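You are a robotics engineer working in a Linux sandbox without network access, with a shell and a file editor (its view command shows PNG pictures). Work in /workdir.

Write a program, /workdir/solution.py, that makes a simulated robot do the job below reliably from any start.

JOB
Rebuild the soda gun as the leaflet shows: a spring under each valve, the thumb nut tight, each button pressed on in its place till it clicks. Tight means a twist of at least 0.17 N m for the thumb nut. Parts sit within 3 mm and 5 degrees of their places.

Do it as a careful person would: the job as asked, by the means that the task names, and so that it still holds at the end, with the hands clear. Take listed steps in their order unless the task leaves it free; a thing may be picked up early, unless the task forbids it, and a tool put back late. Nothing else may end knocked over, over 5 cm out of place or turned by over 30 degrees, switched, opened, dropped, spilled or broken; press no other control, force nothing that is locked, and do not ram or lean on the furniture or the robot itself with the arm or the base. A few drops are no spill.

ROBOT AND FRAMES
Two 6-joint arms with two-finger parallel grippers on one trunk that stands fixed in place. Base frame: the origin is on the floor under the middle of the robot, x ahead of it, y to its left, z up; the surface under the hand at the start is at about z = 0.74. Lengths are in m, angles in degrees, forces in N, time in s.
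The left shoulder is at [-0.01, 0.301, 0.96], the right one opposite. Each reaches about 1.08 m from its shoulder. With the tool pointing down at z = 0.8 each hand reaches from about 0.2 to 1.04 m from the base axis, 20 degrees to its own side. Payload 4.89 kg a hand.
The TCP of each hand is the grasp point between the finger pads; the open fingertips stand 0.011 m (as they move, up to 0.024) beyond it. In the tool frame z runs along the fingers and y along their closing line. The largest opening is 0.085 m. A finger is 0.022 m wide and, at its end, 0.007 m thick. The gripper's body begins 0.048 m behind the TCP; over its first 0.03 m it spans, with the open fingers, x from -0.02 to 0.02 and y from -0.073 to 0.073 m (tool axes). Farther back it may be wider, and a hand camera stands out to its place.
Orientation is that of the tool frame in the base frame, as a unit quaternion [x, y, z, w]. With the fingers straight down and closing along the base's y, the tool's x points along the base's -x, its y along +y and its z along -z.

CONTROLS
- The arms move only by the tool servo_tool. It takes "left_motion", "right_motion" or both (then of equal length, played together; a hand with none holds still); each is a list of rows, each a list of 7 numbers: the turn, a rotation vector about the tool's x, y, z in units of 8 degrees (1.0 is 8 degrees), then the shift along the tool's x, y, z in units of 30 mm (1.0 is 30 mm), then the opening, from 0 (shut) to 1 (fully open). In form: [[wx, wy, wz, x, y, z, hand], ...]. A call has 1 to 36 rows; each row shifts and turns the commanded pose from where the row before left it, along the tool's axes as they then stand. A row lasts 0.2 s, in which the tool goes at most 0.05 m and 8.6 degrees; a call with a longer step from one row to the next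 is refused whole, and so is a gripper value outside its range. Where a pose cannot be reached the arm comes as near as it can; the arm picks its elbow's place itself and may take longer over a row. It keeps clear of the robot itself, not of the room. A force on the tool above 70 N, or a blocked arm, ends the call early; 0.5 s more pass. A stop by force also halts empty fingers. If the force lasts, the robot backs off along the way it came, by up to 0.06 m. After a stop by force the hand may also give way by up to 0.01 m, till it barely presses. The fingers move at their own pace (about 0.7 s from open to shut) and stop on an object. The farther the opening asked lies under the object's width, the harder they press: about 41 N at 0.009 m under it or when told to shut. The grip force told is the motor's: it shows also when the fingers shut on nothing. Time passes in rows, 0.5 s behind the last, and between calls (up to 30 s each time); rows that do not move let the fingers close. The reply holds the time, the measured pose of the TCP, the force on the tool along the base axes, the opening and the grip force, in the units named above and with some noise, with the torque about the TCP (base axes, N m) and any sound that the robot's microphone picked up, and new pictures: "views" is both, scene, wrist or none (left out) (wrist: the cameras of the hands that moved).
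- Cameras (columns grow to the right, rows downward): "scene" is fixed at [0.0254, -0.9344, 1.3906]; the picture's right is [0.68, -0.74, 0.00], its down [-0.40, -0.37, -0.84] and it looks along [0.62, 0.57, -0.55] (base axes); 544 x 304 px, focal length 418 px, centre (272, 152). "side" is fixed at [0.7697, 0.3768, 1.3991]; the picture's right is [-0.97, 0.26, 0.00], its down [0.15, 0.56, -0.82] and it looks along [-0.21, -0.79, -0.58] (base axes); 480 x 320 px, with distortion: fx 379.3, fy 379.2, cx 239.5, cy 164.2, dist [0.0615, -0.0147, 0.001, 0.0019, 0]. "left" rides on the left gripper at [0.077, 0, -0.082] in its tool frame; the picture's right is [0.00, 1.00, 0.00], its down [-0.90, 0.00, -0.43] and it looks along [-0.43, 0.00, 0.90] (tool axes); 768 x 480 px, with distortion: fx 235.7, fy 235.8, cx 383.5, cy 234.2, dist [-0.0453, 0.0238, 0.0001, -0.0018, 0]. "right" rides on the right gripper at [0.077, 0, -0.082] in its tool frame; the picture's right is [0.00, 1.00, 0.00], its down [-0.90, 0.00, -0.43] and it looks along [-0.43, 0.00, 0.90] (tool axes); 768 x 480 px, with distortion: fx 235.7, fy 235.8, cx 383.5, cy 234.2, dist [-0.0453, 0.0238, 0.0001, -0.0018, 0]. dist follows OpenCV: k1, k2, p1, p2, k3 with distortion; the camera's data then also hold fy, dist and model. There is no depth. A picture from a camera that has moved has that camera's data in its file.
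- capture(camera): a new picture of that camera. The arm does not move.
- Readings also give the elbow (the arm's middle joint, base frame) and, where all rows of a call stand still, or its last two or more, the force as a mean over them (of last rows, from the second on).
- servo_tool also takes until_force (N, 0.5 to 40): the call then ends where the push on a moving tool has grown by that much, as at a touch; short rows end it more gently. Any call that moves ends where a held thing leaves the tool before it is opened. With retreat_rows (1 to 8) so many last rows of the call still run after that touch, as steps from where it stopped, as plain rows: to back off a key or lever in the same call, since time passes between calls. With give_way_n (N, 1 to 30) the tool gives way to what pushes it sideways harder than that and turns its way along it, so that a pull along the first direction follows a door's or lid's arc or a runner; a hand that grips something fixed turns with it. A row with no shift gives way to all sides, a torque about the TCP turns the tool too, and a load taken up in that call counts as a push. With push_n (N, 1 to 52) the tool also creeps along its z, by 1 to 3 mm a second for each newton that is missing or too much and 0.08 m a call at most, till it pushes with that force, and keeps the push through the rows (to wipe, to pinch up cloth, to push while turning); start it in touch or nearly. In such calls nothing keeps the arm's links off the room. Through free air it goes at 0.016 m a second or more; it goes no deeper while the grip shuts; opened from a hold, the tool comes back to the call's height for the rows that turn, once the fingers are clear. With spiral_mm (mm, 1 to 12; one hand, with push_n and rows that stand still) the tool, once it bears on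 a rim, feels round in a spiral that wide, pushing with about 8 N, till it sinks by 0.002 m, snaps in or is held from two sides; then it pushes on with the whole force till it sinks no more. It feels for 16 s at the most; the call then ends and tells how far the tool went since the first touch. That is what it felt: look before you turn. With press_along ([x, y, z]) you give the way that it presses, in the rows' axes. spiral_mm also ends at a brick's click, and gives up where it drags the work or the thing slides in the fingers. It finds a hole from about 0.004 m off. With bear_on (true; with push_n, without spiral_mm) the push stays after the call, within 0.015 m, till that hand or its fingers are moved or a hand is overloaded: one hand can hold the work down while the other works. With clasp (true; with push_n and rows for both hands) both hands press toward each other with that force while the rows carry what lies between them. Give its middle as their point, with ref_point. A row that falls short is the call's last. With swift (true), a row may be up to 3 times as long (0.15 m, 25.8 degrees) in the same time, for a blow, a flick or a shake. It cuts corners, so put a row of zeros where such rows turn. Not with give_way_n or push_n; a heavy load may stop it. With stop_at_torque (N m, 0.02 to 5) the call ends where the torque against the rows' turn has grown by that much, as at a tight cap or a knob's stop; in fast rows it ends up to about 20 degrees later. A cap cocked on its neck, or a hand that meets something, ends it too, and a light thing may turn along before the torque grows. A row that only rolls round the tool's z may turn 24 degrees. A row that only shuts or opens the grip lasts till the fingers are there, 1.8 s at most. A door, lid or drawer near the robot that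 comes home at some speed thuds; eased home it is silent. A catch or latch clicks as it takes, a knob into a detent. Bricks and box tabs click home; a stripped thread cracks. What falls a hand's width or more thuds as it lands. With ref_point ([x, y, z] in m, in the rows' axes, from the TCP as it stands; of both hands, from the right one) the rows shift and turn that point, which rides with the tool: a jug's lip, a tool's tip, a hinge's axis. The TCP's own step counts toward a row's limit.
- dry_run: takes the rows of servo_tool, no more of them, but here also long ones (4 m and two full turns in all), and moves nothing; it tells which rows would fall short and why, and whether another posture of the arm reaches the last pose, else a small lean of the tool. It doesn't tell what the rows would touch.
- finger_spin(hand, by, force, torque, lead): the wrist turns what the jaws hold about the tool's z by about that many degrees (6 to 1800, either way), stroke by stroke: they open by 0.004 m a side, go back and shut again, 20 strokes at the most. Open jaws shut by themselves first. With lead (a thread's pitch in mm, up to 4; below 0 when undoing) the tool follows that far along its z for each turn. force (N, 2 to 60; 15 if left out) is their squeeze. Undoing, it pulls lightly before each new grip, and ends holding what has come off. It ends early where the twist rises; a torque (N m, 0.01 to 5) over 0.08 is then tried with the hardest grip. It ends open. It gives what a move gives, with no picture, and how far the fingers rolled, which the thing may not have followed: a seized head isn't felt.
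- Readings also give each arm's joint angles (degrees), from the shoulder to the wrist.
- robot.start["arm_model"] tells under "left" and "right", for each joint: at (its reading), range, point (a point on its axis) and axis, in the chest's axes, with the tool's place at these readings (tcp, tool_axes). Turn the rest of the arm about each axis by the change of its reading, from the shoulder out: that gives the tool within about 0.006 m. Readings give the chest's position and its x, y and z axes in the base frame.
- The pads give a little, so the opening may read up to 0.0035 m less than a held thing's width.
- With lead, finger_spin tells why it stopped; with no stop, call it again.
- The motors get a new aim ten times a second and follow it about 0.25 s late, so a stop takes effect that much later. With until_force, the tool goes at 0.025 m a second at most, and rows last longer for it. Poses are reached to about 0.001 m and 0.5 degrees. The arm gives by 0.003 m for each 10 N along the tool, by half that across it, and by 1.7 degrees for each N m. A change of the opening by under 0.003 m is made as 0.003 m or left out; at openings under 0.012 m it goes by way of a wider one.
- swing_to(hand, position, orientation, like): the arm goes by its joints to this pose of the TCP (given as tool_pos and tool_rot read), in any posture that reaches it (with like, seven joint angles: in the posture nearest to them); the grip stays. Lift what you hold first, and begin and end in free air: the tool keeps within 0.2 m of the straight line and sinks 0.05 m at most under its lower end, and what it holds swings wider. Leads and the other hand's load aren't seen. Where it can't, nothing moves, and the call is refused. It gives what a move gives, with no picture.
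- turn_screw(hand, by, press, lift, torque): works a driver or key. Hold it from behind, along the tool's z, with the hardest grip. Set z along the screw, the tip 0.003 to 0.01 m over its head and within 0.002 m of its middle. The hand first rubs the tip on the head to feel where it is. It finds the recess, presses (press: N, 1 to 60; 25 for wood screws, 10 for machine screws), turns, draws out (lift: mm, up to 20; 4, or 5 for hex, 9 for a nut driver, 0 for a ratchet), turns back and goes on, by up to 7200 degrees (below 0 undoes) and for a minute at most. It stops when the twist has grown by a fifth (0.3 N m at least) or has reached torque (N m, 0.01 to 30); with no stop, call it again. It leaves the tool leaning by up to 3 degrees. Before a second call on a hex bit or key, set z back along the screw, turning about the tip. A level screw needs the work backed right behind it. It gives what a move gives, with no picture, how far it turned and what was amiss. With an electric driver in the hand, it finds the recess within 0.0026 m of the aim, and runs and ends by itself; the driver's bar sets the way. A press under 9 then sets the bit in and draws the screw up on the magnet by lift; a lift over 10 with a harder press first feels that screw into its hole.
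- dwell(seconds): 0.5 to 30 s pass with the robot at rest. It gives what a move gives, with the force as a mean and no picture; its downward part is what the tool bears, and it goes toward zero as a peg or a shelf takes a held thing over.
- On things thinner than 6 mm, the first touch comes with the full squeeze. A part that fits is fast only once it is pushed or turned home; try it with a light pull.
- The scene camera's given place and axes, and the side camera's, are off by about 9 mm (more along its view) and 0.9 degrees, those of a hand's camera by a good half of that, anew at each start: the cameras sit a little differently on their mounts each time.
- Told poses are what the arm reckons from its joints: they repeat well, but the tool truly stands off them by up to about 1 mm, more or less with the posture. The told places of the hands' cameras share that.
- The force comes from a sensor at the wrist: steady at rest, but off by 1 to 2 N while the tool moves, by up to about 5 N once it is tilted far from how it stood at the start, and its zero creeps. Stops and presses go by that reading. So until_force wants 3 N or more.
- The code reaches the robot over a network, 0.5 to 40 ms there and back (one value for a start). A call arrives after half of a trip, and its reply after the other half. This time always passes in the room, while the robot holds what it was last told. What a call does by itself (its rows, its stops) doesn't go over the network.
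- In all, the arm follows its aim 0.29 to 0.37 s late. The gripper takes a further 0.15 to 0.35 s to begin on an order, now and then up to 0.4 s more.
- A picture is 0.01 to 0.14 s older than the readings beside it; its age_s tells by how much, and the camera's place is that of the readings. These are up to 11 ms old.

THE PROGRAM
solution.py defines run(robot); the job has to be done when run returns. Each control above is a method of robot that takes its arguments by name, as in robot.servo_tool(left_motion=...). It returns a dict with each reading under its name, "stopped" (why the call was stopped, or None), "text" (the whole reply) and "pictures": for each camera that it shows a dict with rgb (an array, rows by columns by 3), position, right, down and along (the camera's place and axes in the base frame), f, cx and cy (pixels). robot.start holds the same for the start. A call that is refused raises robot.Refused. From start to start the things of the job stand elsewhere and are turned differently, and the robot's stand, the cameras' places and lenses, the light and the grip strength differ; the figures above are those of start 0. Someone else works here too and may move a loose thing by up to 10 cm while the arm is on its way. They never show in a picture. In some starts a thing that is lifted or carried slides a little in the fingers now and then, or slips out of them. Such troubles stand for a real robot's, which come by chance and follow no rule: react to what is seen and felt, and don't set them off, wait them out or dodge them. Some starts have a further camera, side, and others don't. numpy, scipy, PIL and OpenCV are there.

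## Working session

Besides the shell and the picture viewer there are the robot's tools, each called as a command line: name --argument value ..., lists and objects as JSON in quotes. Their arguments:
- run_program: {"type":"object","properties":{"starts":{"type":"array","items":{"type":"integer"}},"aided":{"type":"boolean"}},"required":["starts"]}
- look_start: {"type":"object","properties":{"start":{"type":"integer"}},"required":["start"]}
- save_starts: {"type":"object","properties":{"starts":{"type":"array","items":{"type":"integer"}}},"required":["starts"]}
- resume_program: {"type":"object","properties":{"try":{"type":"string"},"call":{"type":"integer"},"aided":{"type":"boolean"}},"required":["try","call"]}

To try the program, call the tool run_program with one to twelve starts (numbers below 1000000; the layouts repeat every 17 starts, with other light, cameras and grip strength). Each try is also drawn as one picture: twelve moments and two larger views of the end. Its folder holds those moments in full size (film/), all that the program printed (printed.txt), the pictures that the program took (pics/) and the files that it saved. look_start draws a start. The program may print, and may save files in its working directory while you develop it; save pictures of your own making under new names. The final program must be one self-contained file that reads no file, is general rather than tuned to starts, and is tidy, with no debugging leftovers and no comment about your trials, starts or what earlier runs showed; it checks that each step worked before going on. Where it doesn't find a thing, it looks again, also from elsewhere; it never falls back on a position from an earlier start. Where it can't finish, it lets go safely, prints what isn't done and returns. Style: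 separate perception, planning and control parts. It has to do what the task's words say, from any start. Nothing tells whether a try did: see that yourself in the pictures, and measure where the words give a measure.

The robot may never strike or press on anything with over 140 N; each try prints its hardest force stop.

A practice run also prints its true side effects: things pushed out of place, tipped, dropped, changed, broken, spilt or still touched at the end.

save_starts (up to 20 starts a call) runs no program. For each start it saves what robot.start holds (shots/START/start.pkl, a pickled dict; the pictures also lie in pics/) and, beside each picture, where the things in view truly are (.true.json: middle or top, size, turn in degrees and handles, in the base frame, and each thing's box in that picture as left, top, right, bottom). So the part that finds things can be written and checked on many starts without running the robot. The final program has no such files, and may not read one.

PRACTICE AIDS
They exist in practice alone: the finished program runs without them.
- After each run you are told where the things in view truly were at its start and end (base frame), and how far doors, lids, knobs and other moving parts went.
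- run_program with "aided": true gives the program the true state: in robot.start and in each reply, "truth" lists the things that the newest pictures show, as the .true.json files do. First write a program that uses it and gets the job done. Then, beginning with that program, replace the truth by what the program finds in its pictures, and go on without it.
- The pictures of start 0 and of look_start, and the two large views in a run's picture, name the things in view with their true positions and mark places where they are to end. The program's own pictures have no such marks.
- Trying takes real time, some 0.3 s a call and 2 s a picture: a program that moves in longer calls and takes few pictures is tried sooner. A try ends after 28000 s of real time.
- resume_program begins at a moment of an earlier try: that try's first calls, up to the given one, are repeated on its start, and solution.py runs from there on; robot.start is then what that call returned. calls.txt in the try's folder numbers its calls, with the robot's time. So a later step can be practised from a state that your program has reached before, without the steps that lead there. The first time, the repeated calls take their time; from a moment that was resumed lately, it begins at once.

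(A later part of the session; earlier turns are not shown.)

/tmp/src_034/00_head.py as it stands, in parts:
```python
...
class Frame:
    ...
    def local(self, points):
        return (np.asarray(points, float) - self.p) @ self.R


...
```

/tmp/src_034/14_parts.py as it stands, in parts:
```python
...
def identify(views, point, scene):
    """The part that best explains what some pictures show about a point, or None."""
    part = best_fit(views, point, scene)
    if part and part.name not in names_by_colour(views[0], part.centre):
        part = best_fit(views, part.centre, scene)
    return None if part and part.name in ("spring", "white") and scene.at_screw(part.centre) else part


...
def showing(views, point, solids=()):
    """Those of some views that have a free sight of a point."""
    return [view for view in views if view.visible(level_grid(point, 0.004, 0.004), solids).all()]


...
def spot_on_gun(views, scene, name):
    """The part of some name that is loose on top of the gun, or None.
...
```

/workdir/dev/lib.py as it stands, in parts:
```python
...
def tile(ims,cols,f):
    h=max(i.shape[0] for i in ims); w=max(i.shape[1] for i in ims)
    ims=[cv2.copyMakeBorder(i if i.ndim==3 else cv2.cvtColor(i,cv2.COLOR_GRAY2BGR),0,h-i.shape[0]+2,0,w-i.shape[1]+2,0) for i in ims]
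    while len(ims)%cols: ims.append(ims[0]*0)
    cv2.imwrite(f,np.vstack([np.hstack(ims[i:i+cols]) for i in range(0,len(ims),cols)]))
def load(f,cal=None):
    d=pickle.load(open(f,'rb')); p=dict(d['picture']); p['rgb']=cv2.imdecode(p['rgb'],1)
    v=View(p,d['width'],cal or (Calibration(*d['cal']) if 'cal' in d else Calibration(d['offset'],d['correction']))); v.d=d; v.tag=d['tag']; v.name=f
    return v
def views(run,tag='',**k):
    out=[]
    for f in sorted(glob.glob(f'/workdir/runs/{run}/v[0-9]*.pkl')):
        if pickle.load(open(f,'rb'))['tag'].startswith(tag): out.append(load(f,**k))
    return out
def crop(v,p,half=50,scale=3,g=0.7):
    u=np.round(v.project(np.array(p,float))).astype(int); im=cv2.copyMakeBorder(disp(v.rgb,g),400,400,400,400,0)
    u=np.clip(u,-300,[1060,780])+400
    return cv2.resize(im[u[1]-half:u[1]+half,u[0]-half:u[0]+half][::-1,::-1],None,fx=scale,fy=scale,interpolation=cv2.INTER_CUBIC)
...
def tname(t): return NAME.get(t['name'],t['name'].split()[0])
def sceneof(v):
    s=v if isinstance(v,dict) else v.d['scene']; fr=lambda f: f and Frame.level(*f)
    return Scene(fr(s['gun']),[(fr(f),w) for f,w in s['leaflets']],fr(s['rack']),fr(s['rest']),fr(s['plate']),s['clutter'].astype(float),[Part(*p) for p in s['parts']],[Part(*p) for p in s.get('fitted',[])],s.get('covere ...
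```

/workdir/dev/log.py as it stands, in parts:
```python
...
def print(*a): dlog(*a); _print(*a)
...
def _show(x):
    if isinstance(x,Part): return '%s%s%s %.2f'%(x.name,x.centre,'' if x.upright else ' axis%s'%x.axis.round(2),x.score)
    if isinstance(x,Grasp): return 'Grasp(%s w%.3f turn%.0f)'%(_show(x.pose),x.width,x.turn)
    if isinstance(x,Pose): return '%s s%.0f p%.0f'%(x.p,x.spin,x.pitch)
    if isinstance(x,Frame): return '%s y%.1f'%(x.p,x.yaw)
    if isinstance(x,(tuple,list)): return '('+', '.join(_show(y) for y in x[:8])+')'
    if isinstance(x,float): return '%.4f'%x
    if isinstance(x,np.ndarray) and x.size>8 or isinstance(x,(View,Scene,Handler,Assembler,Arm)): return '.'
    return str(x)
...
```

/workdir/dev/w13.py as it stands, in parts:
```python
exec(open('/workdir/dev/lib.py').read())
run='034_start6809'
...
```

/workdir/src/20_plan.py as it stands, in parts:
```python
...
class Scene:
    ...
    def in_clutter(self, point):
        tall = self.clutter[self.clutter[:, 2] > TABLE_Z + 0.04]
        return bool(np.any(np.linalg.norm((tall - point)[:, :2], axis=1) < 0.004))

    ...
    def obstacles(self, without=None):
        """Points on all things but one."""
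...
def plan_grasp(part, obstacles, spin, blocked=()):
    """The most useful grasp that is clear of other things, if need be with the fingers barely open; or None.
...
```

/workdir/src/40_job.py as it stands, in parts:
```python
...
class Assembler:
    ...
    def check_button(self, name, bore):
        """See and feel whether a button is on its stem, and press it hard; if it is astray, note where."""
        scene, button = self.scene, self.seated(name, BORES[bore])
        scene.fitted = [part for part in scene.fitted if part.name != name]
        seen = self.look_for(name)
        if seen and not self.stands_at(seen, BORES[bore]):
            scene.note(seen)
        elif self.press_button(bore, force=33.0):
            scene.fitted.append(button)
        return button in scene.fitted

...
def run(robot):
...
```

run_program --starts '[1020,1021,1022,1024,1025,1026,1028,1029,1033,1035]' --aided true

```text
start 1020: the program ran to its end; ended at 567 s after 253 calls; force stops 0; side effects: none; picture: runs/035_start1020/film.png
truly, at the start (base frame, m): valve spring middle [0.536, -0.489, 0.748], turned -18.0 degrees; valve spool middle [0.441, -0.15, 0.754], turned -104.0 degrees; valve spring middle [0.614, -0.198, 0.748], turned -177.0 degrees; valve spool middle [0.629, -0.163, 0.754], turned 110.0 degrees; valve spring middle [0.561, -0.626, 0.748], turned 109.0 degrees; valve spool middle [0.582, -0.085, 0.754], turned -86.0 degrees; valve spring middle [0.717, -0.53, 0.748], turned -118.0 degrees; valve spool middle [0.739, -0.176, 0.754], turned -38.0 degrees; valve spring middle [0.484, -0.487, 0.748], turned -38.0 degrees; valve spool middle [0.704, -0.178, 0.746], turned 178.0 degrees; valve spring middle [0.756, -0.531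, 0.748], turned 31.0 degrees; valve spool middle [0.615, -0.126, 0.754], turned 86.0 degrees; button plate middle [0.719, -0.11, 0.756], turned 5.0 degrees; thumb nut middle [0.764, -0.657, 0.748], turned 96.0 degrees; white push button middle [0.398, -0.498, 0.747], turned -150.0 degrees; yellow push button middle [0.569, -0.452, 0.747], turned 4.0 degrees
truly, at the end (base frame, m): valve spring middle [0.646, -0.346, 0.754], turned 16.0 degrees; valve spool middle [0.533, -0.207, 0.766], turned -102.0 degrees; valve spring middle [0.562, -0.246, 0.756], turned -45.0 degrees; valve spool middle [0.668, -0.161, 0.746], turned 91.0 degrees; valve spring middle [0.571, -0.736, 0.748], turned 88.0 degrees; valve spool middle [0.602, -0.073, 0.746], turned -59.0 degrees; valve spring middle [0.804, -0.379, 0.746], turned -96.0 degrees; valve spool middle [0.721, -0.203, 0.748], turned -44.0 degrees; valve spring middle [0.486, -0.408, 0.748], turned -73.0 degrees; valve spool middle [0.69, -0.177, 0.746], turned 177.0 degrees; valve spring middle [0.755, -0.531, 0.748], turned 36.0 degrees; valve spool middle [0.838, -0.198, 0.746], turned -86.0 degrees; button plate middle [0.719, -0.11, 0.756], turned 5.0 degrees; thumb nut middle [0.678, -0.539, 0.748], turned 104.0 degrees; white push button middle [0.416, -0.484, 0.747], turned -138.0 degrees; yellow push button middle [0.647, -0.428, 0.756], turned -80.0 degrees

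start 1021: the program ran to its end; ended at 542 s after 244 calls; force stops 0; side effects: none; picture: runs/035_start1021/film.png
truly, at the start (base frame, m): valve spring middle [0.616, -0.325, 0.748], turned -36.0 degrees; valve spool middle [0.661, -0.132, 0.746], turned 2.0 degrees; valve spring middle [0.635, -0.464, 0.748], turned -28.0 degrees; valve spool middle [0.584, -0.39, 0.754], turned 82.0 degrees; valve spring middle [0.542, 0.0, 0.748], turned 131.0 degrees; valve spool middle [0.465, -0.365, 0.754], turned 30.0 degrees; valve spring middle [0.424, -0.296, 0.748], turned -11.0 degrees; valve spool middle [0.607, -0.259, 0.754], turned 53.0 degrees; valve spring middle [0.621, -0.165, 0.748], turned 83.0 degrees; valve spool middle [0.557, -0.033, 0.754], turned -25.0 degrees; valve spring middle [0.63, -0.131, 0.748], turned 76.0 degrees; valve spool middle [0.703, -0.489, 0.754], turned 106.0 degrees; button plate middle [0.69, -0.065, 0.756], turned 0.0 degrees; thumb nut middle [0.342, -0.318, 0.748], turned -65.0 degrees; white push button middle [0.427, -0.224, 0.747], turned -171.0 degrees; yellow push button middle [0.605, -0.039, 0.747], turned 165.0 degrees
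truly, at the end (base frame, m): valve spring middle [0.768, -0.301, 0.746], turned 26.0 degrees; valve spool middle [0.657, -0.136, 0.746], turned 39.0 degrees; valve spring middle [0.442, -0.482, 0.746], turned -85.0 degrees; valve spool middle [0.697, -0.286, 0.76], turned 79.0 degrees; valve spring middle [0.606, -0.115, 0.746], turned -129.0 degrees; valve spool middle [0.594, -0.337, 0.746], turned 143.0 degrees; valve spring middle [0.515, -0.263, 0.76], turned -34.0 degrees; valve spool middle [0.59, -0.248, 0.746], turned 176.0 degrees; valve spring middle [0.608, -0.165, 0.746], turned 93.0 degrees; valve spool middle [0.689, 0.015, 0.754], turned -35.0 degrees; valve spring middle [0.725, -0.112, 0.746], turned -43.0 degrees; valve spool middle [0.774, -0.257, 0.746], turned 159.0 degrees; button plate middle [0.69, -0.065, 0.756], turned 0.0 degrees; thumb nut middle [0.594, -0.224, 0.752], turned -3.0 degrees; white push button middle [0.473, -0.252, 0.747], turned -5.0 degrees; yellow push button middle [0.612, -0.075, 0.747], turned 40.0 degrees

start 1022: the program ran to its end; ended at 590 s after 239 calls; force stops 0; side effects: none; picture: runs/035_start1022/film.png
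truly, at the start (base frame, m): valve spring middle [0.86, -0.068, 0.748], turned 126.0 degrees; valve spool middle [0.604, 0.0, 0.754], turned -68.0 degrees; valve spring middle [0.454, -0.175, 0.748], turned -74.0 degrees; valve spring middle [0.656, -0.181, 0.748], turned -153.0 degrees; valve spool middle [0.645, -0.454, 0.754], turned -165.0 degrees; valve spring middle [0.932, -0.071, 0.748], turned -63.0 degrees; valve spool middle [0.68, -0.237, 0.754], turned 129.0 degrees; valve spring middle [0.684, -0.615, 0.748], turned 81.0 degrees; valve spool middle [0.402, -0.105, 0.754], turned -165.0 degrees; valve spring middle [0.713, -0.484, 0.748], turned 32.0 degrees; valve spool middle [0.65, -0.515, 0.754], turned 15.0 degrees; button plate middle [0.729, -0.057, 0.756], turned 4.0 degrees; thumb nut middle [0.513, -0.248, 0.748], turned -5.0 degrees; white push button middle [0.568, -0.419, 0.747], turned 127.0 degrees; yellow push button middle [0.585, -0.501, 0.747], turned -91.0 degrees; red push button middle [0.402, -0.337, 0.747], turned -25.0 degrees
truly, at the end (base frame, m): valve spring middle [0.868, -0.038, 0.746], turned 135.0 degrees; valve spool middle [0.74, -0.083, 0.746], turned 107.0 degrees; valve spring middle [0.378, -0.165, 0.748], turned -74.0 degrees; valve spring middle [0.656, -0.181, 0.748], turned -153.0 degrees; valve spool middle [0.651, -0.194, 0.746], turned 63.0 degrees; valve spring middle [0.932, -0.071, 0.748], turned -63.0 degrees; valve spool middle [0.606, -0.284, 0.758], turned -180.0 degrees; valve spring middle [0.713, -0.346, 0.754], turned 40.0 degrees; valve spool middle [0.527, -0.094, 0.746], turned -60.0 degrees; valve spring middle [0.733, -0.482, 0.746], turned 95.0 degrees; valve spool middle [0.664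, -0.405, 0.746], turned 56.0 degrees; button plate middle [0.729, -0.056, 0.756], turned 4.0 degrees; thumb nut middle [0.665, -0.216, 0.748], turned 175.0 degrees; white push button middle [0.736, -0.141, 0.833], turned 132.0 degrees; yellow push button middle [0.769, -0.278, 0.754], turned -70.0 degrees; red push button middle [0.402, -0.337, 0.747], turned -25.0 degrees

start 1024: the program ran to its end; ended at 547 s after 240 calls; force stops 0; side effects: none; picture: runs/035_start1024/film.png
truly, at the start (base frame, m): valve spring middle [0.687, -0.061, 0.748], turned 116.0 degrees; valve spool middle [0.532, -0.155, 0.754], turned 58.0 degrees; valve spring middle [0.842, -0.219, 0.748], turned -158.0 degrees; valve spool middle [0.797, -0.426, 0.754], turned -71.0 degrees; valve spring middle [0.666, 0.043, 0.748], turned -112.0 degrees; valve spool middle [0.444, -0.063, 0.754], turned 175.0 degrees; valve spool middle [0.585, -0.295, 0.762], turned 108.0 degrees; valve spring middle [0.505, -0.416, 0.748], turned 157.0 degrees; valve spool middle [0.846, -0.109, 0.754], turned 4.0 degrees; valve spring middle [0.539, 0.01, 0.748], turned 20.0 degrees; valve spool middle [0.842, -0.344, 0.754], turned 105.0 degrees; button plate middle [0.772, -0.009, 0.756], turned -4.0 degrees; thumb nut middle [0.575, -0.461, 0.748], turned 40.0 degrees; white push button middle [0.839, -0.296, 0.747], turned 20.0 degrees; yellow push button middle [0.429, -0.157, 0.747], turned 175.0 degrees; red push button middle [0.622, -0.401, 0.747], turned -150.0 degrees
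truly, at the end (base frame, m): valve spring middle [0.702, -0.075, 0.746], turned 49.0 degrees; valve spool middle [0.532, -0.155, 0.754], turned 51.0 degrees; valve spring middle [0.872, -0.164, 0.748], turned 123.0 degrees; valve spool middle [0.863, -0.367, 0.746], turned -88.0 degrees; valve spring middle [0.68, 0.05, 0.746], turned -65.0 degrees; valve spool middle [0.676, -0.129, 0.746], turned 59.0 degrees; valve spring middle [0.874, -0.188, 0.746], turned -141.0 degrees; valve spool middle [0.58, -0.299, 0.763], turned 122.0 degrees; valve spring middle [0.567, -0.423, 0.746], turned -12.0 degrees; valve spool middle [0.842, -0.1, 0.746], turned -10.0 degrees; valve spring middle [0.48, 0.09, 0.746], turned 38.0 degrees; valve spool middle [0.74, -0.191, 0.84], turned 98.0 degrees; button plate middle [0.772, -0.009, 0.756], turned -4.0 degrees; thumb nut middle [0.666, -0.2, 0.748], turned -133.0 degrees; white push button middle [0.767, -0.262, 0.754], turned 90.0 degrees; yellow push button middle [0.286, -0.127, 0.747], turned -40.0 degrees

start 1025: the program ran to its end; ended at 532 s after 243 calls; force stops 0; side effects: none; picture: runs/035_start1025/film.png
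truly, at the start (base frame, m): valve spring middle [0.715, -0.115, 0.748], turned 137.0 degrees; valve spool middle [0.5, -0.267, 0.754], turned -75.0 degrees; valve spring middle [0.495, -0.169, 0.748], turned -39.0 degrees; valve spool middle [0.795, -0.491, 0.754], turned -174.0 degrees; valve spring middle [0.659, -0.036, 0.748], turned -133.0 degrees; valve spool middle [0.706, -0.386, 0.754], turned -110.0 degrees; valve spring middle [0.669, -0.481, 0.748], turned 97.0 degrees; valve spool middle [0.88, -0.185, 0.754], turned 175.0 degrees; valve spring middle [0.695, -0.422, 0.748], turned 59.0 degrees; valve spool middle [0.583, -0.374, 0.754], turned -104.0 degrees; valve spring middle [0.565, -0.136, 0.748], turned 131.0 degrees; valve spool middle [0.544, -0.503, 0.754], turned -51.0 degrees; button plate middle [0.835, -0.105, 0.756], turned -9.0 degrees; thumb nut middle [0.839, -0.526, 0.748], turned -138.0 degrees; white push button middle [0.881, -0.421, 0.747], turned -108.0 degrees; yellow push button middle [0.862, -0.263, 0.747], turned -24.0 degrees
truly, at the end (base frame, m): valve spring middle [0.735, -0.028, 0.748], turned 143.0 degrees; valve spool middle [0.484, -0.266, 0.746], turned -93.0 degrees; valve spring middle [0.688, 0.022, 0.746], turned 143.0 degrees; valve spool middle [0.772, -0.186, 0.833], turned -144.0 degrees; valve spring middle [0.609, -0.02, 0.746], turned -107.0 degrees; valve spool middle [0.633, -0.282, 0.758], turned -89.0 degrees; valve spring middle [0.851, -0.348, 0.746], turned 149.0 degrees; valve spool middle [0.894, -0.207, 0.746], turned -135.0 degrees; valve spring middle [0.75, -0.309, 0.754], turned 55.0 degrees; valve spool middle [0.732, -0.196, 0.746], turned -141.0 degrees; valve spring middle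 [0.487, -0.087, 0.746], turned -123.0 degrees; valve spool middle [0.802, -0.286, 0.752], turned -79.0 degrees; button plate middle [0.835, -0.105, 0.756], turned -9.0 degrees; thumb nut middle [0.785, -0.541, 0.748], turned -29.0 degrees; white push button middle [0.83, -0.447, 0.748], turned -97.0 degrees; yellow push button middle [0.893, -0.27, 0.748], turned -60.0 degrees

start 1026: the program ran to its end; ended at 499 s after 219 calls; force stops 0; side effects: none; picture: runs/035_start1026/film.png
truly, at the start (base frame, m): valve spring middle [0.626, -0.167, 0.748], turned 143.0 degrees; valve spool middle [0.967, -0.053, 0.754], turned 2.0 degrees; valve spring middle [0.903, -0.137, 0.748], turned 38.0 degrees; valve spool middle [1.038, -0.045, 0.754], turned -31.0 degrees; valve spring middle [0.735, -0.034, 0.748], turned 88.0 degrees; valve spool middle [0.932, -0.302, 0.754], turned 32.0 degrees; valve spring middle [0.922, -0.047, 0.748], turned -48.0 degrees; valve spool middle [0.769, -0.014, 0.754], turned 51.0 degrees; valve spring middle [0.738, -0.237, 0.756], turned -43.0 degrees; valve spool middle [0.644, -0.379, 0.754], turned 68.0 degrees; valve spring middle [0.673, -0.423, 0.748], turned 112.0 degrees; valve spool middle [0.846, -0.592, 0.754], turned -45.0 degrees; button plate middle [0.836, -0.079, 0.756], turned 5.0 degrees; thumb nut middle [0.578, -0.443, 0.748], turned -136.0 degrees; white push button middle [0.764, -0.372, 0.747], turned -22.0 degrees; yellow push button middle [0.786, -0.17, 0.747], turned -15.0 degrees
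truly, at the end (base frame, m): valve spring middle [0.59, -0.143, 0.748], turned 42.0 degrees; valve spool middle [0.967, -0.053, 0.754], turned 2.0 degrees; valve spring middle [0.934, -0.192, 0.748], turned 38.0 degrees; valve spool middle [1.038, -0.045, 0.754], turned -31.0 degrees; valve spring middle [0.787, -0.124, 0.748], turned 146.0 degrees; valve spool middle [0.912, -0.302, 0.746], turned 92.0 degrees; valve spring middle [0.922, -0.047, 0.748], turned -48.0 degrees; valve spool middle [0.769, 0.059, 0.746], turned 13.0 degrees; valve spring middle [0.769, -0.237, 0.746], turned -84.0 degrees; valve spool middle [0.666, -0.36, 0.746], turned 143.0 degrees; valve spring middle [0.726, -0.614, 0.746], turned -119.0 degrees; valve spool middle [0.838, -0.488, 0.746], turned -12.0 degrees; button plate middle [0.836, -0.079, 0.756], turned 5.0 degrees; thumb nut middle [0.621, -0.42, 0.748], turned -2.0 degrees; white push button middle [0.814, -0.229, 0.833], turned -63.0 degrees; yellow push button middle [0.778, -0.142, 0.748], turned -171.0 degrees

start 1028: the program ran to its end; ended at 569 s after 253 calls; force stops 0; side effects: none; picture: runs/035_start1028/film.png
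truly, at the start (base frame, m): valve spring middle [0.714, -0.181, 0.748], turned -105.0 degrees; valve spool middle [0.875, -0.131, 0.754], turned -113.0 degrees; valve spring middle [0.717, -0.078, 0.748], turned -59.0 degrees; valve spool middle [0.895, -0.184, 0.754], turned 72.0 degrees; valve spring middle [0.689, -0.393, 0.748], turned 107.0 degrees; valve spool middle [0.554, -0.143, 0.754], turned 31.0 degrees; valve spring middle [0.622, -0.007, 0.748], turned -44.0 degrees; valve spool middle [0.535, -0.358, 0.754], turned -19.0 degrees; valve spring middle [0.54, -0.315, 0.748], turned 153.0 degrees; valve spool middle [0.518, -0.27, 0.754], turned 163.0 degrees; valve spring middle [0.589, 0.014, 0.748], turned 73.0 degrees; valve spool middle [0.647, -0.394, 0.754], turned -146.0 degrees; button plate middle [0.782, -0.01, 0.756], turned 13.0 degrees; thumb nut middle [0.753, -0.534, 0.748], turned -170.0 degrees; white push button middle [0.826, -0.413, 0.747], turned -73.0 degrees; yellow push button middle [0.861, -0.273, 0.747], turned -51.0 degrees
truly, at the end (base frame, m): valve spring middle [1.076, 0.048, 0.746], turned 23.0 degrees; valve spool middle [0.873, -0.112, 0.746], turned -180.0 degrees; valve spring middle [0.826, -0.078, 0.746], turned -90.0 degrees; valve spool middle [0.9, -0.189, 0.746], turned 86.0 degrees; valve spring middle [0.813, -0.252, 0.83], turned -52.0 degrees; valve spool middle [0.535, -0.16, 0.746], turned -69.0 degrees; valve spring middle [0.599, -0.012, 0.746], turned -140.0 degrees; valve spool middle [0.779, -0.162, 0.84], turned -11.0 degrees; valve spring middle [0.594, -0.3, 0.746], turned -126.0 degrees; valve spool middle [0.503, -0.269, 0.746], turned 88.0 degrees; valve spring middle [0.587, 0.03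, 0.746], turned -161.0 degrees; valve spool middle [0.626, -0.401, 0.746], turned -72.0 degrees; button plate middle [0.782, -0.01, 0.756], turned 13.0 degrees; thumb nut middle [0.88, -0.323, 0.752], turned 88.0 degrees; white push button middle [0.907, -0.417, 0.748], turned 126.0 degrees; yellow push button middle [0.887, -0.348, 0.747], turned 42.0 degrees

start 1029: the program ran to its end; ended at 567 s after 244 calls; force stops 0; side effects: none; picture: runs/035_start1029/film.png
truly, at the start (base frame, m): valve spring middle [0.546, -0.11, 0.748], turned -144.0 degrees; valve spool middle [0.444, -0.315, 0.754], turned 63.0 degrees; valve spring middle [0.767, -0.222, 0.748], turned 124.0 degrees; valve spool middle [0.812, -0.259, 0.754], turned 51.0 degrees; valve spring middle [0.833, -0.546, 0.748], turned 74.0 degrees; valve spool middle [0.479, -0.304, 0.754], turned -27.0 degrees; valve spring middle [0.666, -0.39, 0.748], turned 108.0 degrees; valve spool middle [0.557, -0.158, 0.754], turned -69.0 degrees; valve spring middle [0.534, -0.553, 0.748], turned 168.0 degrees; valve spool middle [0.677, -0.231, 0.754], turned 167.0 degrees; valve spring middle [0.684, -0.554, 0.748], turned -32.0 degrees; valve spool middle [0.661, -0.346, 0.754], turned 57.0 degrees; button plate middle [0.722, -0.142, 0.756], turned 26.0 degrees; thumb nut middle [0.699, -0.651, 0.748], turned -72.0 degrees; white push button middle [0.833, -0.338, 0.747], turned 72.0 degrees; yellow push button middle [0.462, -0.363, 0.747], turned -46.0 degrees
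truly, at the end (base frame, m): valve spring middle [0.711, -0.21, 0.746], turned -84.0 degrees; valve spool middle [0.565, -0.316, 0.766], turned 48.0 degrees; valve spring middle [0.767, -0.221, 0.748], turned 136.0 degrees; valve spool middle [0.795, -0.251, 0.746], turned 64.0 degrees; valve spring middle [0.73, -0.561, 0.746], turned 174.0 degrees; valve spool middle [0.451, -0.28, 0.746], turned -130.0 degrees; valve spring middle [0.643, -0.348, 0.746], turned 4.0 degrees; valve spool middle [0.611, -0.089, 0.746], turned 11.0 degrees; valve spring middle [0.624, -0.494, 0.746], turned 110.0 degrees; valve spool middle [0.671, -0.239, 0.746], turned 107.0 degrees; valve spring middle [0.716, -0.361, 0.834], turned -1.0 degrees; valve spool middle [0.747, -0.304, 0.832], turned -100.0 degrees; button plate middle [0.722, -0.142, 0.756], turned 26.0 degrees; thumb nut middle [0.71, -0.595, 0.748], turned -86.0 degrees; white push button middle [0.822, -0.282, 0.747], turned 83.0 degrees; yellow push button middle [0.35, -0.363, 0.75], turned -128.0 degrees

start 1033: the program ran to its end; ended at 567 s after 238 calls; force stops 0; side effects: none; picture: runs/035_start1033/film.png
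truly, at the start (base frame, m): valve spring middle [0.619, -0.269, 0.748], turned 104.0 degrees; valve spool middle [0.793, -0.098, 0.754], turned -134.0 degrees; valve spring middle [0.68, -0.584, 0.748], turned -176.0 degrees; valve spool middle [0.97, -0.448, 0.754], turned 100.0 degrees; valve spring middle [0.78, -0.574, 0.748], turned -48.0 degrees; valve spool middle [0.731, -0.513, 0.754], turned -40.0 degrees; valve spring middle [0.811, -0.149, 0.748], turned 9.0 degrees; valve spool middle [0.773, -0.492, 0.754], turned -156.0 degrees; valve spring middle [0.821, -0.485, 0.748], turned -154.0 degrees; valve spool middle [0.764, -0.685, 0.754], turned -52.0 degrees; valve spring middle [0.814, -0.31, 0.748], turned -13.0 degrees; valve spool middle [0.974, -0.396, 0.754], turned -84.0 degrees; button plate middle [0.896, -0.182, 0.756], turned 7.0 degrees; thumb nut middle [0.867, -0.579, 0.748], turned -108.0 degrees; white push button middle [0.972, -0.252, 0.747], turned -150.0 degrees; yellow push button middle [0.969, -0.362, 0.747], turned 134.0 degrees
truly, at the end (base frame, m): valve spring middle [0.673, -0.28, 0.746], turned 87.0 degrees; valve spool middle [0.835, -0.365, 0.746], turned -22.0 degrees; valve spring middle [0.806, -0.487, 0.746], turned 49.0 degrees; valve spool middle [0.971, -0.442, 0.746], turned 49.0 degrees; valve spring middle [0.769, -0.561, 0.746], turned 41.0 degrees; valve spool middle [0.792, -0.296, 0.746], turned 163.0 degrees; valve spring middle [0.814, -0.143, 0.746], turned -32.0 degrees; valve spool middle [0.831, -0.529, 0.746], turned 161.0 degrees; valve spring middle [0.829, -0.473, 0.746], turned 146.0 degrees; valve spool middle [0.749, -0.784, 0.746], turned -10.0 degrees; valve spring middle [0.808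, -0.315, 0.746], turned -40.0 degrees; valve spool middle [0.974, -0.396, 0.754], turned -84.0 degrees; button plate middle [0.896, -0.182, 0.756], turned 7.0 degrees; thumb nut middle [0.873, -0.402, 0.831], turned -105.0 degrees; white push button middle [0.972, -0.252, 0.747], turned -150.0 degrees; yellow push button middle [0.986, -0.337, 0.748], turned 92.0 degrees

start 1035: the program ran to its end; ended at 532 s after 238 calls; force stops 0; side effects: none; picture: runs/035_start1035/film.png
truly, at the start (base frame, m): valve spring middle [0.472, -0.157, 0.748], turned -68.0 degrees; valve spool middle [0.663, -0.173, 0.754], turned -8.0 degrees; valve spring middle [0.836, -0.009, 0.748], turned 127.0 degrees; valve spool middle [0.609, -0.405, 0.754], turned -160.0 degrees; valve spring middle [0.803, -0.307, 0.746], turned 87.0 degrees; valve spool middle [0.546, 0.022, 0.754], turned 44.0 degrees; valve spring middle [0.507, 0.013, 0.748], turned 53.0 degrees; valve spool middle [0.668, -0.353, 0.754], turned -38.0 degrees; valve spring middle [0.819, -0.192, 0.748], turned -96.0 degrees; valve spool middle [0.469, -0.106, 0.754], turned 123.0 degrees; valve spring middle [0.609, 0.003, 0.748], turned -31.0 degrees; valve spool middle [0.49, -0.314, 0.754], turned -83.0 degrees; button plate middle [0.713, -0.024, 0.756], turned -7.0 degrees; thumb nut middle [0.547, -0.381, 0.748], turned -96.0 degrees; white push button middle [0.559, -0.328, 0.747], turned -128.0 degrees; yellow push button middle [0.543, -0.495, 0.747], turned 154.0 degrees
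truly, at the end (base frame, m): valve spring middle [0.627, -0.147, 0.76], turned -94.0 degrees; valve spool middle [0.644, -0.216, 0.746], turned -22.0 degrees; valve spring middle [0.836, -0.009, 0.748], turned 127.0 degrees; valve spool middle [0.647, -0.283, 0.746], turned -73.0 degrees; valve spring middle [0.803, -0.307, 0.746], turned 87.0 degrees; valve spool middle [0.681, -0.131, 0.746], turned 31.0 degrees; valve spring middle [0.686, -0.115, 0.746], turned 58.0 degrees; valve spool middle [0.637, -0.307, 0.746], turned -92.0 degrees; valve spring middle [0.819, -0.192, 0.748], turned -96.0 degrees; valve spool middle [0.615, -0.128, 0.758], turned 87.0 degrees; valve spring middle [0.609, 0.003, 0.748], turned -34.0 degrees; valve spool middle [0.581, -0.257, 0.758], turned -35.0 degrees; button plate middle [0.713, -0.024, 0.756], turned -7.0 degrees; thumb nut middle [0.512, -0.372, 0.748], turned -104.0 degrees; white push button middle [0.611, -0.363, 0.748], turned -126.0 degrees; yellow push button middle [0.629, -0.382, 0.747], turned 112.0 degrees
```

```bash
cd /workdir; cat > dev/w15.py <<'E'
exec(open('/workdir/dev/lib.py').read())
from multiprocessing import Pool
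def job(run):
    fs=sorted(glob.glob(f'/workdir/runs/{run}/v[0-9]*.pkl')); D=[pickle.load(open(f,'rb')) for f in fs]
    last=max(k for k,d in enumerate(D) if d['tag'].startswith('inspect')); D=D[last+1:]; fs=fs[last+1:]
    T=[]
    for d in D:
        for t in d['truth'] or []:
            if tname(t) in('spring','spool','nut','white','yellow') and not any(o['name']==t['name'] and np.linalg.norm(np.array(o['centre'])-t['centre'])<0.004 for o in T): T.append(t)
    scenes=[]
    for d in D:
        key=[tuple(p[1]) for p in d['scene']['parts']]
        if not scenes or scenes[-1][0]!=key: scenes.append((key,sceneof(d['scene'])))
    scenes=[s for _,s in scenes][1:]; sc=scenes[-1]; out=[]
    gv=[load(f) for f,d in zip(fs,D) if d['tag']=='look_for']
    for t in T:
        P=np.array(t['centre']); name=tname(t); hits=[]
        for s in scenes:
            c=[p for p in s.parts if np.linalg.norm(p.centre-P)<0.011]
            hits.append(c[0] if c else None)
        if P[2]>0.81:
            p=spot_on_gun(gv,sc,name); hits=[p if p and np.linalg.norm(p.centre-P)<0.011 else None]
        good=[p for p in hits if p and p.name==name]
        g=None
        if good:
            p=min(good,key=lambda p:p.doubt); g=plan_grasp(p,replace(sc,parts=[replace(p,score=1)]).obstacles(),sc.gun.yaw) if False else None
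            s2=replace(sc,parts=[q for q in sc.parts if np.linalg.norm(q.centre-P)>0.012]+[p])
            ob=s2.obstacles(without=p)
            others=np.array([q.centre for q in s2.parts if q is not p and q.doubt<0.8])
            s3=replace(s2,parts=[p]); s3.clutter=np.array([c for c in sc.clutter if c[2]>0.78 or np.linalg.norm((others-c)[:,:2],axis=1).min()>0.016])
            g=plan_grasp(p,s3.obstacles(without=p),sc.gun.yaw)
        flag='OK' if g and good and min(p.doubt for p in good)<0.8 else 'WEAK' if g else 'NOGRASP' if good else 'UNSEEN'
        out.append('%s %s %s %s loc%s tilt%d %s'%(flag,run[-4:],name,P,sc.gun.local(P).round(3),t['tilt'],[p and '%s%s %.2f'%(p.name[:3],'L' if p.lying else '',p.score) for p in hits]))
    return out
runs=sorted(r for r in os.listdir('/workdir/runs') if r.startswith('035'))
with Pool(2) as P: R=sum(P.map(job,runs,1),[])
open('/tmp/w15.out','w').write('\n'.join(R))
print(len(R)); print('\n'.join(r for r in R if not r.startswith('OK')))
E
timeout 570 python3 dev/w15.py | cut -c1-200; grep -c DROPROW runs/035*/log.txt | tr '\n' ' '
```

```text
150
UNSEEN 1020 spool [ 0.838 -0.198  0.746] loc[-0.071  0.148 -0.079] tilt90 [None, None, None]
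UNSEEN 1021 spool [ 0.697 -0.286  0.76 ] loc[ 0.067  0.007 -0.065] tilt0 [None, None, 'oraL 0.75']
UNSEEN 1022 spool [ 0.74  -0.083  0.746] loc[-0.086 -0.    -0.079] tilt90 [None, None, None]
UNSEEN 1022 spring [ 0.713 -0.346  0.754] loc[ 0.177 -0.027 -0.071] tilt0 [None, None, None]
UNSEEN 1024 spring [ 0.874 -0.188  0.746] loc[ 0.018  0.133 -0.079] tilt90 [None, None, None]
NOGRASP 1024 white [ 0.767 -0.262  0.754] loc[ 0.092  0.027 -0.071] tilt87 ['whiL 0.61', 'whiL 0.74', 'whiL 0.74']
UNSEEN 1024 yellow [ 0.286 -0.127  0.747] loc[-0.042 -0.455 -0.078] tilt180 [None, None, None]
UNSEEN 1025 spool [ 0.772 -0.186  0.833] loc[-0.034 -0.018  0.008] tilt70 [None]
UNSEEN 1025 spring [ 0.851 -0.348  0.746] loc[ 0.128  0.061 -0.079] tilt90 [None, None, None]
NOGRASP 1025 spool [ 0.802 -0.286  0.752] loc[ 0.066  0.012 -0.073] tilt90 [None, 'spoL 0.63', 'spoL 0.63']
NOGRASP 1028 spring [1.076 0.048 0.746] loc[-0.216  0.287 -0.079] tilt90 ['sprL 0.62', 'sprL 0.58', 'sprL 0.58']
UNSEEN 1028 white [ 0.907 -0.417  0.748] loc[ 0.249  0.116 -0.077] tilt87 ['spr 0.68', 'spr 0.68', 'spr 0.68']
runs/035_start1020/log.txt:13 runs/035_start1021/log.txt:14 runs/035_start1022/log.txt:12 runs/035_start1024/log.txt:15 runs/035_start1025/log.txt:14 runs/035_start1026/log.txt:11 runs/035_start1028/log.txt:14 runs/035_start1029/log.txt:14 runs/035_start1033/log.txt:12 runs/035_start1035/log.txt:12 
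```

```bash
cd /workdir; cat > dev/w16.py <<'E'
exec(open('/workdir/dev/lib.py').read())
C=[('1020',[0.838,-0.198,0.746]),('1022',[0.74,-0.083,0.746]),('1022',[0.713,-0.346,0.754]),('1024',[0.874,-0.188,0.746]),('1024',[0.286,-0.127,0.747]),('1025',[0.772,-0.186,0.833]),('1025',[0.851,-0.348,0.746]),('1028',[0.907,-0.417,0.748])]
ims=[]
for s,P in C:
    P=np.array(P); run='035_start'+s
    vs=views(run,'survey')[9:]+views(run,'look_for'); sc=sceneof(vs[-1])
    solids=sc.solids() if P[2]<0.8 else []
    sh=sorted(showing(vs,P,solids),key=lambda v:np.linalg.norm(v.camera.p-P))
    al=sorted(showing(vs,P,[]),key=lambda v:np.linalg.norm(v.camera.p-P))
    use=(sh+[v for v in al if v not in sh])[:6]
    r=identify(sh[:3],P,sc) if sh else None
    print(s,P,'showing',len(sh),[(v.name[-7:-4],round(np.linalg.norm(v.camera.p-P),2)) for v in sh[:5]],r and (r.name,r.centre,r.lying,round(r.score,2)),'leaf',[f.local(P).round(3) for f,w in sc.leaflets], 'clut',sc.in_clutter(P))
    row=[cv2.resize(crop(v,P,36,1),(160,160),interpolation=cv2.INTER_CUBIC) for v in use]
    ims+=row+[np.zeros((160,160,3),np.uint8)]*(6-len(row))
tile(ims,6,'/tmp/a.png')
E
python3 dev/w16.py | cut -c1-330
```

```text
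1020 [ 0.838 -0.198  0.746] showing 0 [] None leaf [array([0.011, 0.219, 0.006]), array([-0.013, -0.477,  0.006])] clut False
1022 [ 0.74  -0.083  0.746] showing 0 [] None leaf [array([-0.125,  0.258,  0.006]), array([-0.162, -0.465,  0.006])] clut False
1022 [ 0.713 -0.346  0.754] showing 0 [] None leaf [array([-0.15 , -0.005,  0.014]), array([-0.189, -0.728,  0.014])] clut False
1024 [ 0.874 -0.188  0.746] showing 0 [] None leaf [array([-0.008,  0.041,  0.006]), array([-0.031, -0.568,  0.006])] clut False
1024 [ 0.286 -0.127  0.747] showing 11 [('226', np.float64(0.26)), ('203', np.float64(0.28)), ('171', np.float64(0.28)), ('205', np.float64(0.31)), ('207', np.float64(0.42))] ('yellow', array([ 0.2874, -0.1271,  0.747 ]), np.False_, 0.87) leaf [array([-0.597,  0.097,  0.007]), array([-0.619, -0.507,  0.007])] clut False
1025 [ 0.772 -0.186  0.833] showing 16 [('237', np.float64(0.11)), ('235', np.float64(0.13)), ('233', np.float64(0.13)), ('239', np.float64(0.15)), ('241', np.float64(0.17))] ('spool', array([ 0.777 , -0.1953,  0.839 ]), np.False_, 0.36) leaf [array([-0.14 ,  0.119,  0.093]), array([-0.177, -0.51 ,  0.093])] clut False
1025 [ 0.851 -0.348  0.746] showing 9 [('187', np.float64(0.26)), ('235', np.float64(0.26)), ('155', np.float64(0.27)), ('157', np.float64(0.27)), ('219', np.float64(0.3))] ('red', array([ 0.8629, -0.3566,  0.747 ]), np.False_, 0.83) leaf [array([-0.061, -0.043,  0.006]), array([-0.098, -0.672,  0.006])] clut False
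1028 [ 0.907 -0.417  0.748] showing 4 [('167', np.float64(0.26)), ('199', np.float64(0.26)), ('165', np.float64(0.32)), ('201', np.float64(0.33))] ('white', array([ 0.9064, -0.415 ,  0.747 ]), np.False_, 0.68) leaf [array([-0.012, -0.156,  0.008]), array([-0.049, -0.796,  0.008])] clut False
```

View /tmp/a.png

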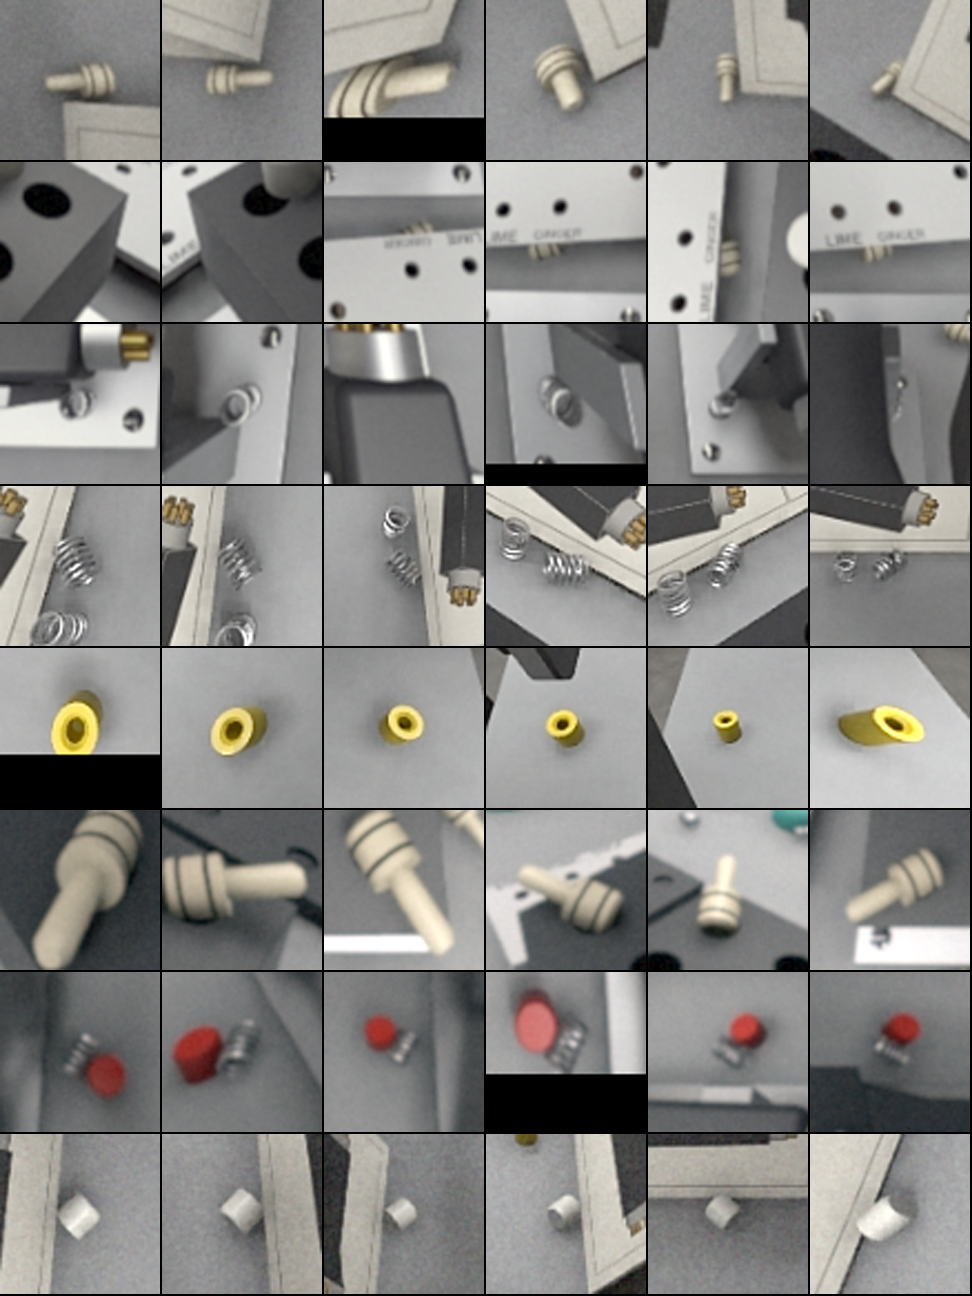

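```bash
cd /workdir; ls; ls src dev; wc -l src/*; cat dev/mk.sh
```

```text
__pycache__
dev
pics
runs
shots
solution.py
src
start0
dev:
base.py
cam0.py
e1.py
e10.py
e2.py
e3.py
e4.py
e5.py
e6.py
e7.py
e8.py
e9.py
ed.py
ends.py
lib.py
log.py
m1.py
mk.sh
mont.py
recal.py
restore.py
s2.sh
sum.sh
t1.py
t10.py
t11.py
t12.py
t13.py
t14.py
t15.py
t16.py
t17.py
t2.py
t3.py
t4.py
t5.py
t6.py
t7.py
t8.py
t9.py
u1.py
u10.py
u11.py
u12.py
u13.py
u2.py
u3.py
u4.py
u5.py
u6.py
u7.py
u8.py
u9.py
w1.py
w10.py
w11.py
w12.py
w13.py
w14.py
w15.py
w16.py
w2.py
w3.py
w4.py
w5.py
w6.py
w7.py
w8.py
w9.py
x1.py
x2.py
x3.py
x4.py
x5.py
x6.py
x7.py
x8.py
x9.py
y1.py
y2.py
y3.py
y4.py
y5.py
y6.py
z1.py
z10.py
z2.py
z3.py
z4.py
z5.py
z6.py
z7.py
z8.py
z9.py

src:
00_head.py
10_view.py
12_scene.py
14_parts.py
20_plan.py
30_arm.py
40_job.py
  159 src/00_head.py
  226 src/10_view.py
  163 src/12_scene.py
  292 src/14_parts.py
  495 src/20_plan.py
  133 src/30_arm.py
  524 src/40_job.py
 1992 total
#!/bin/bash
cd /workdir; cat src/[0-9]*.py dev/log.py "$@" > solution.py; python3 -m py_compile solution.py
```

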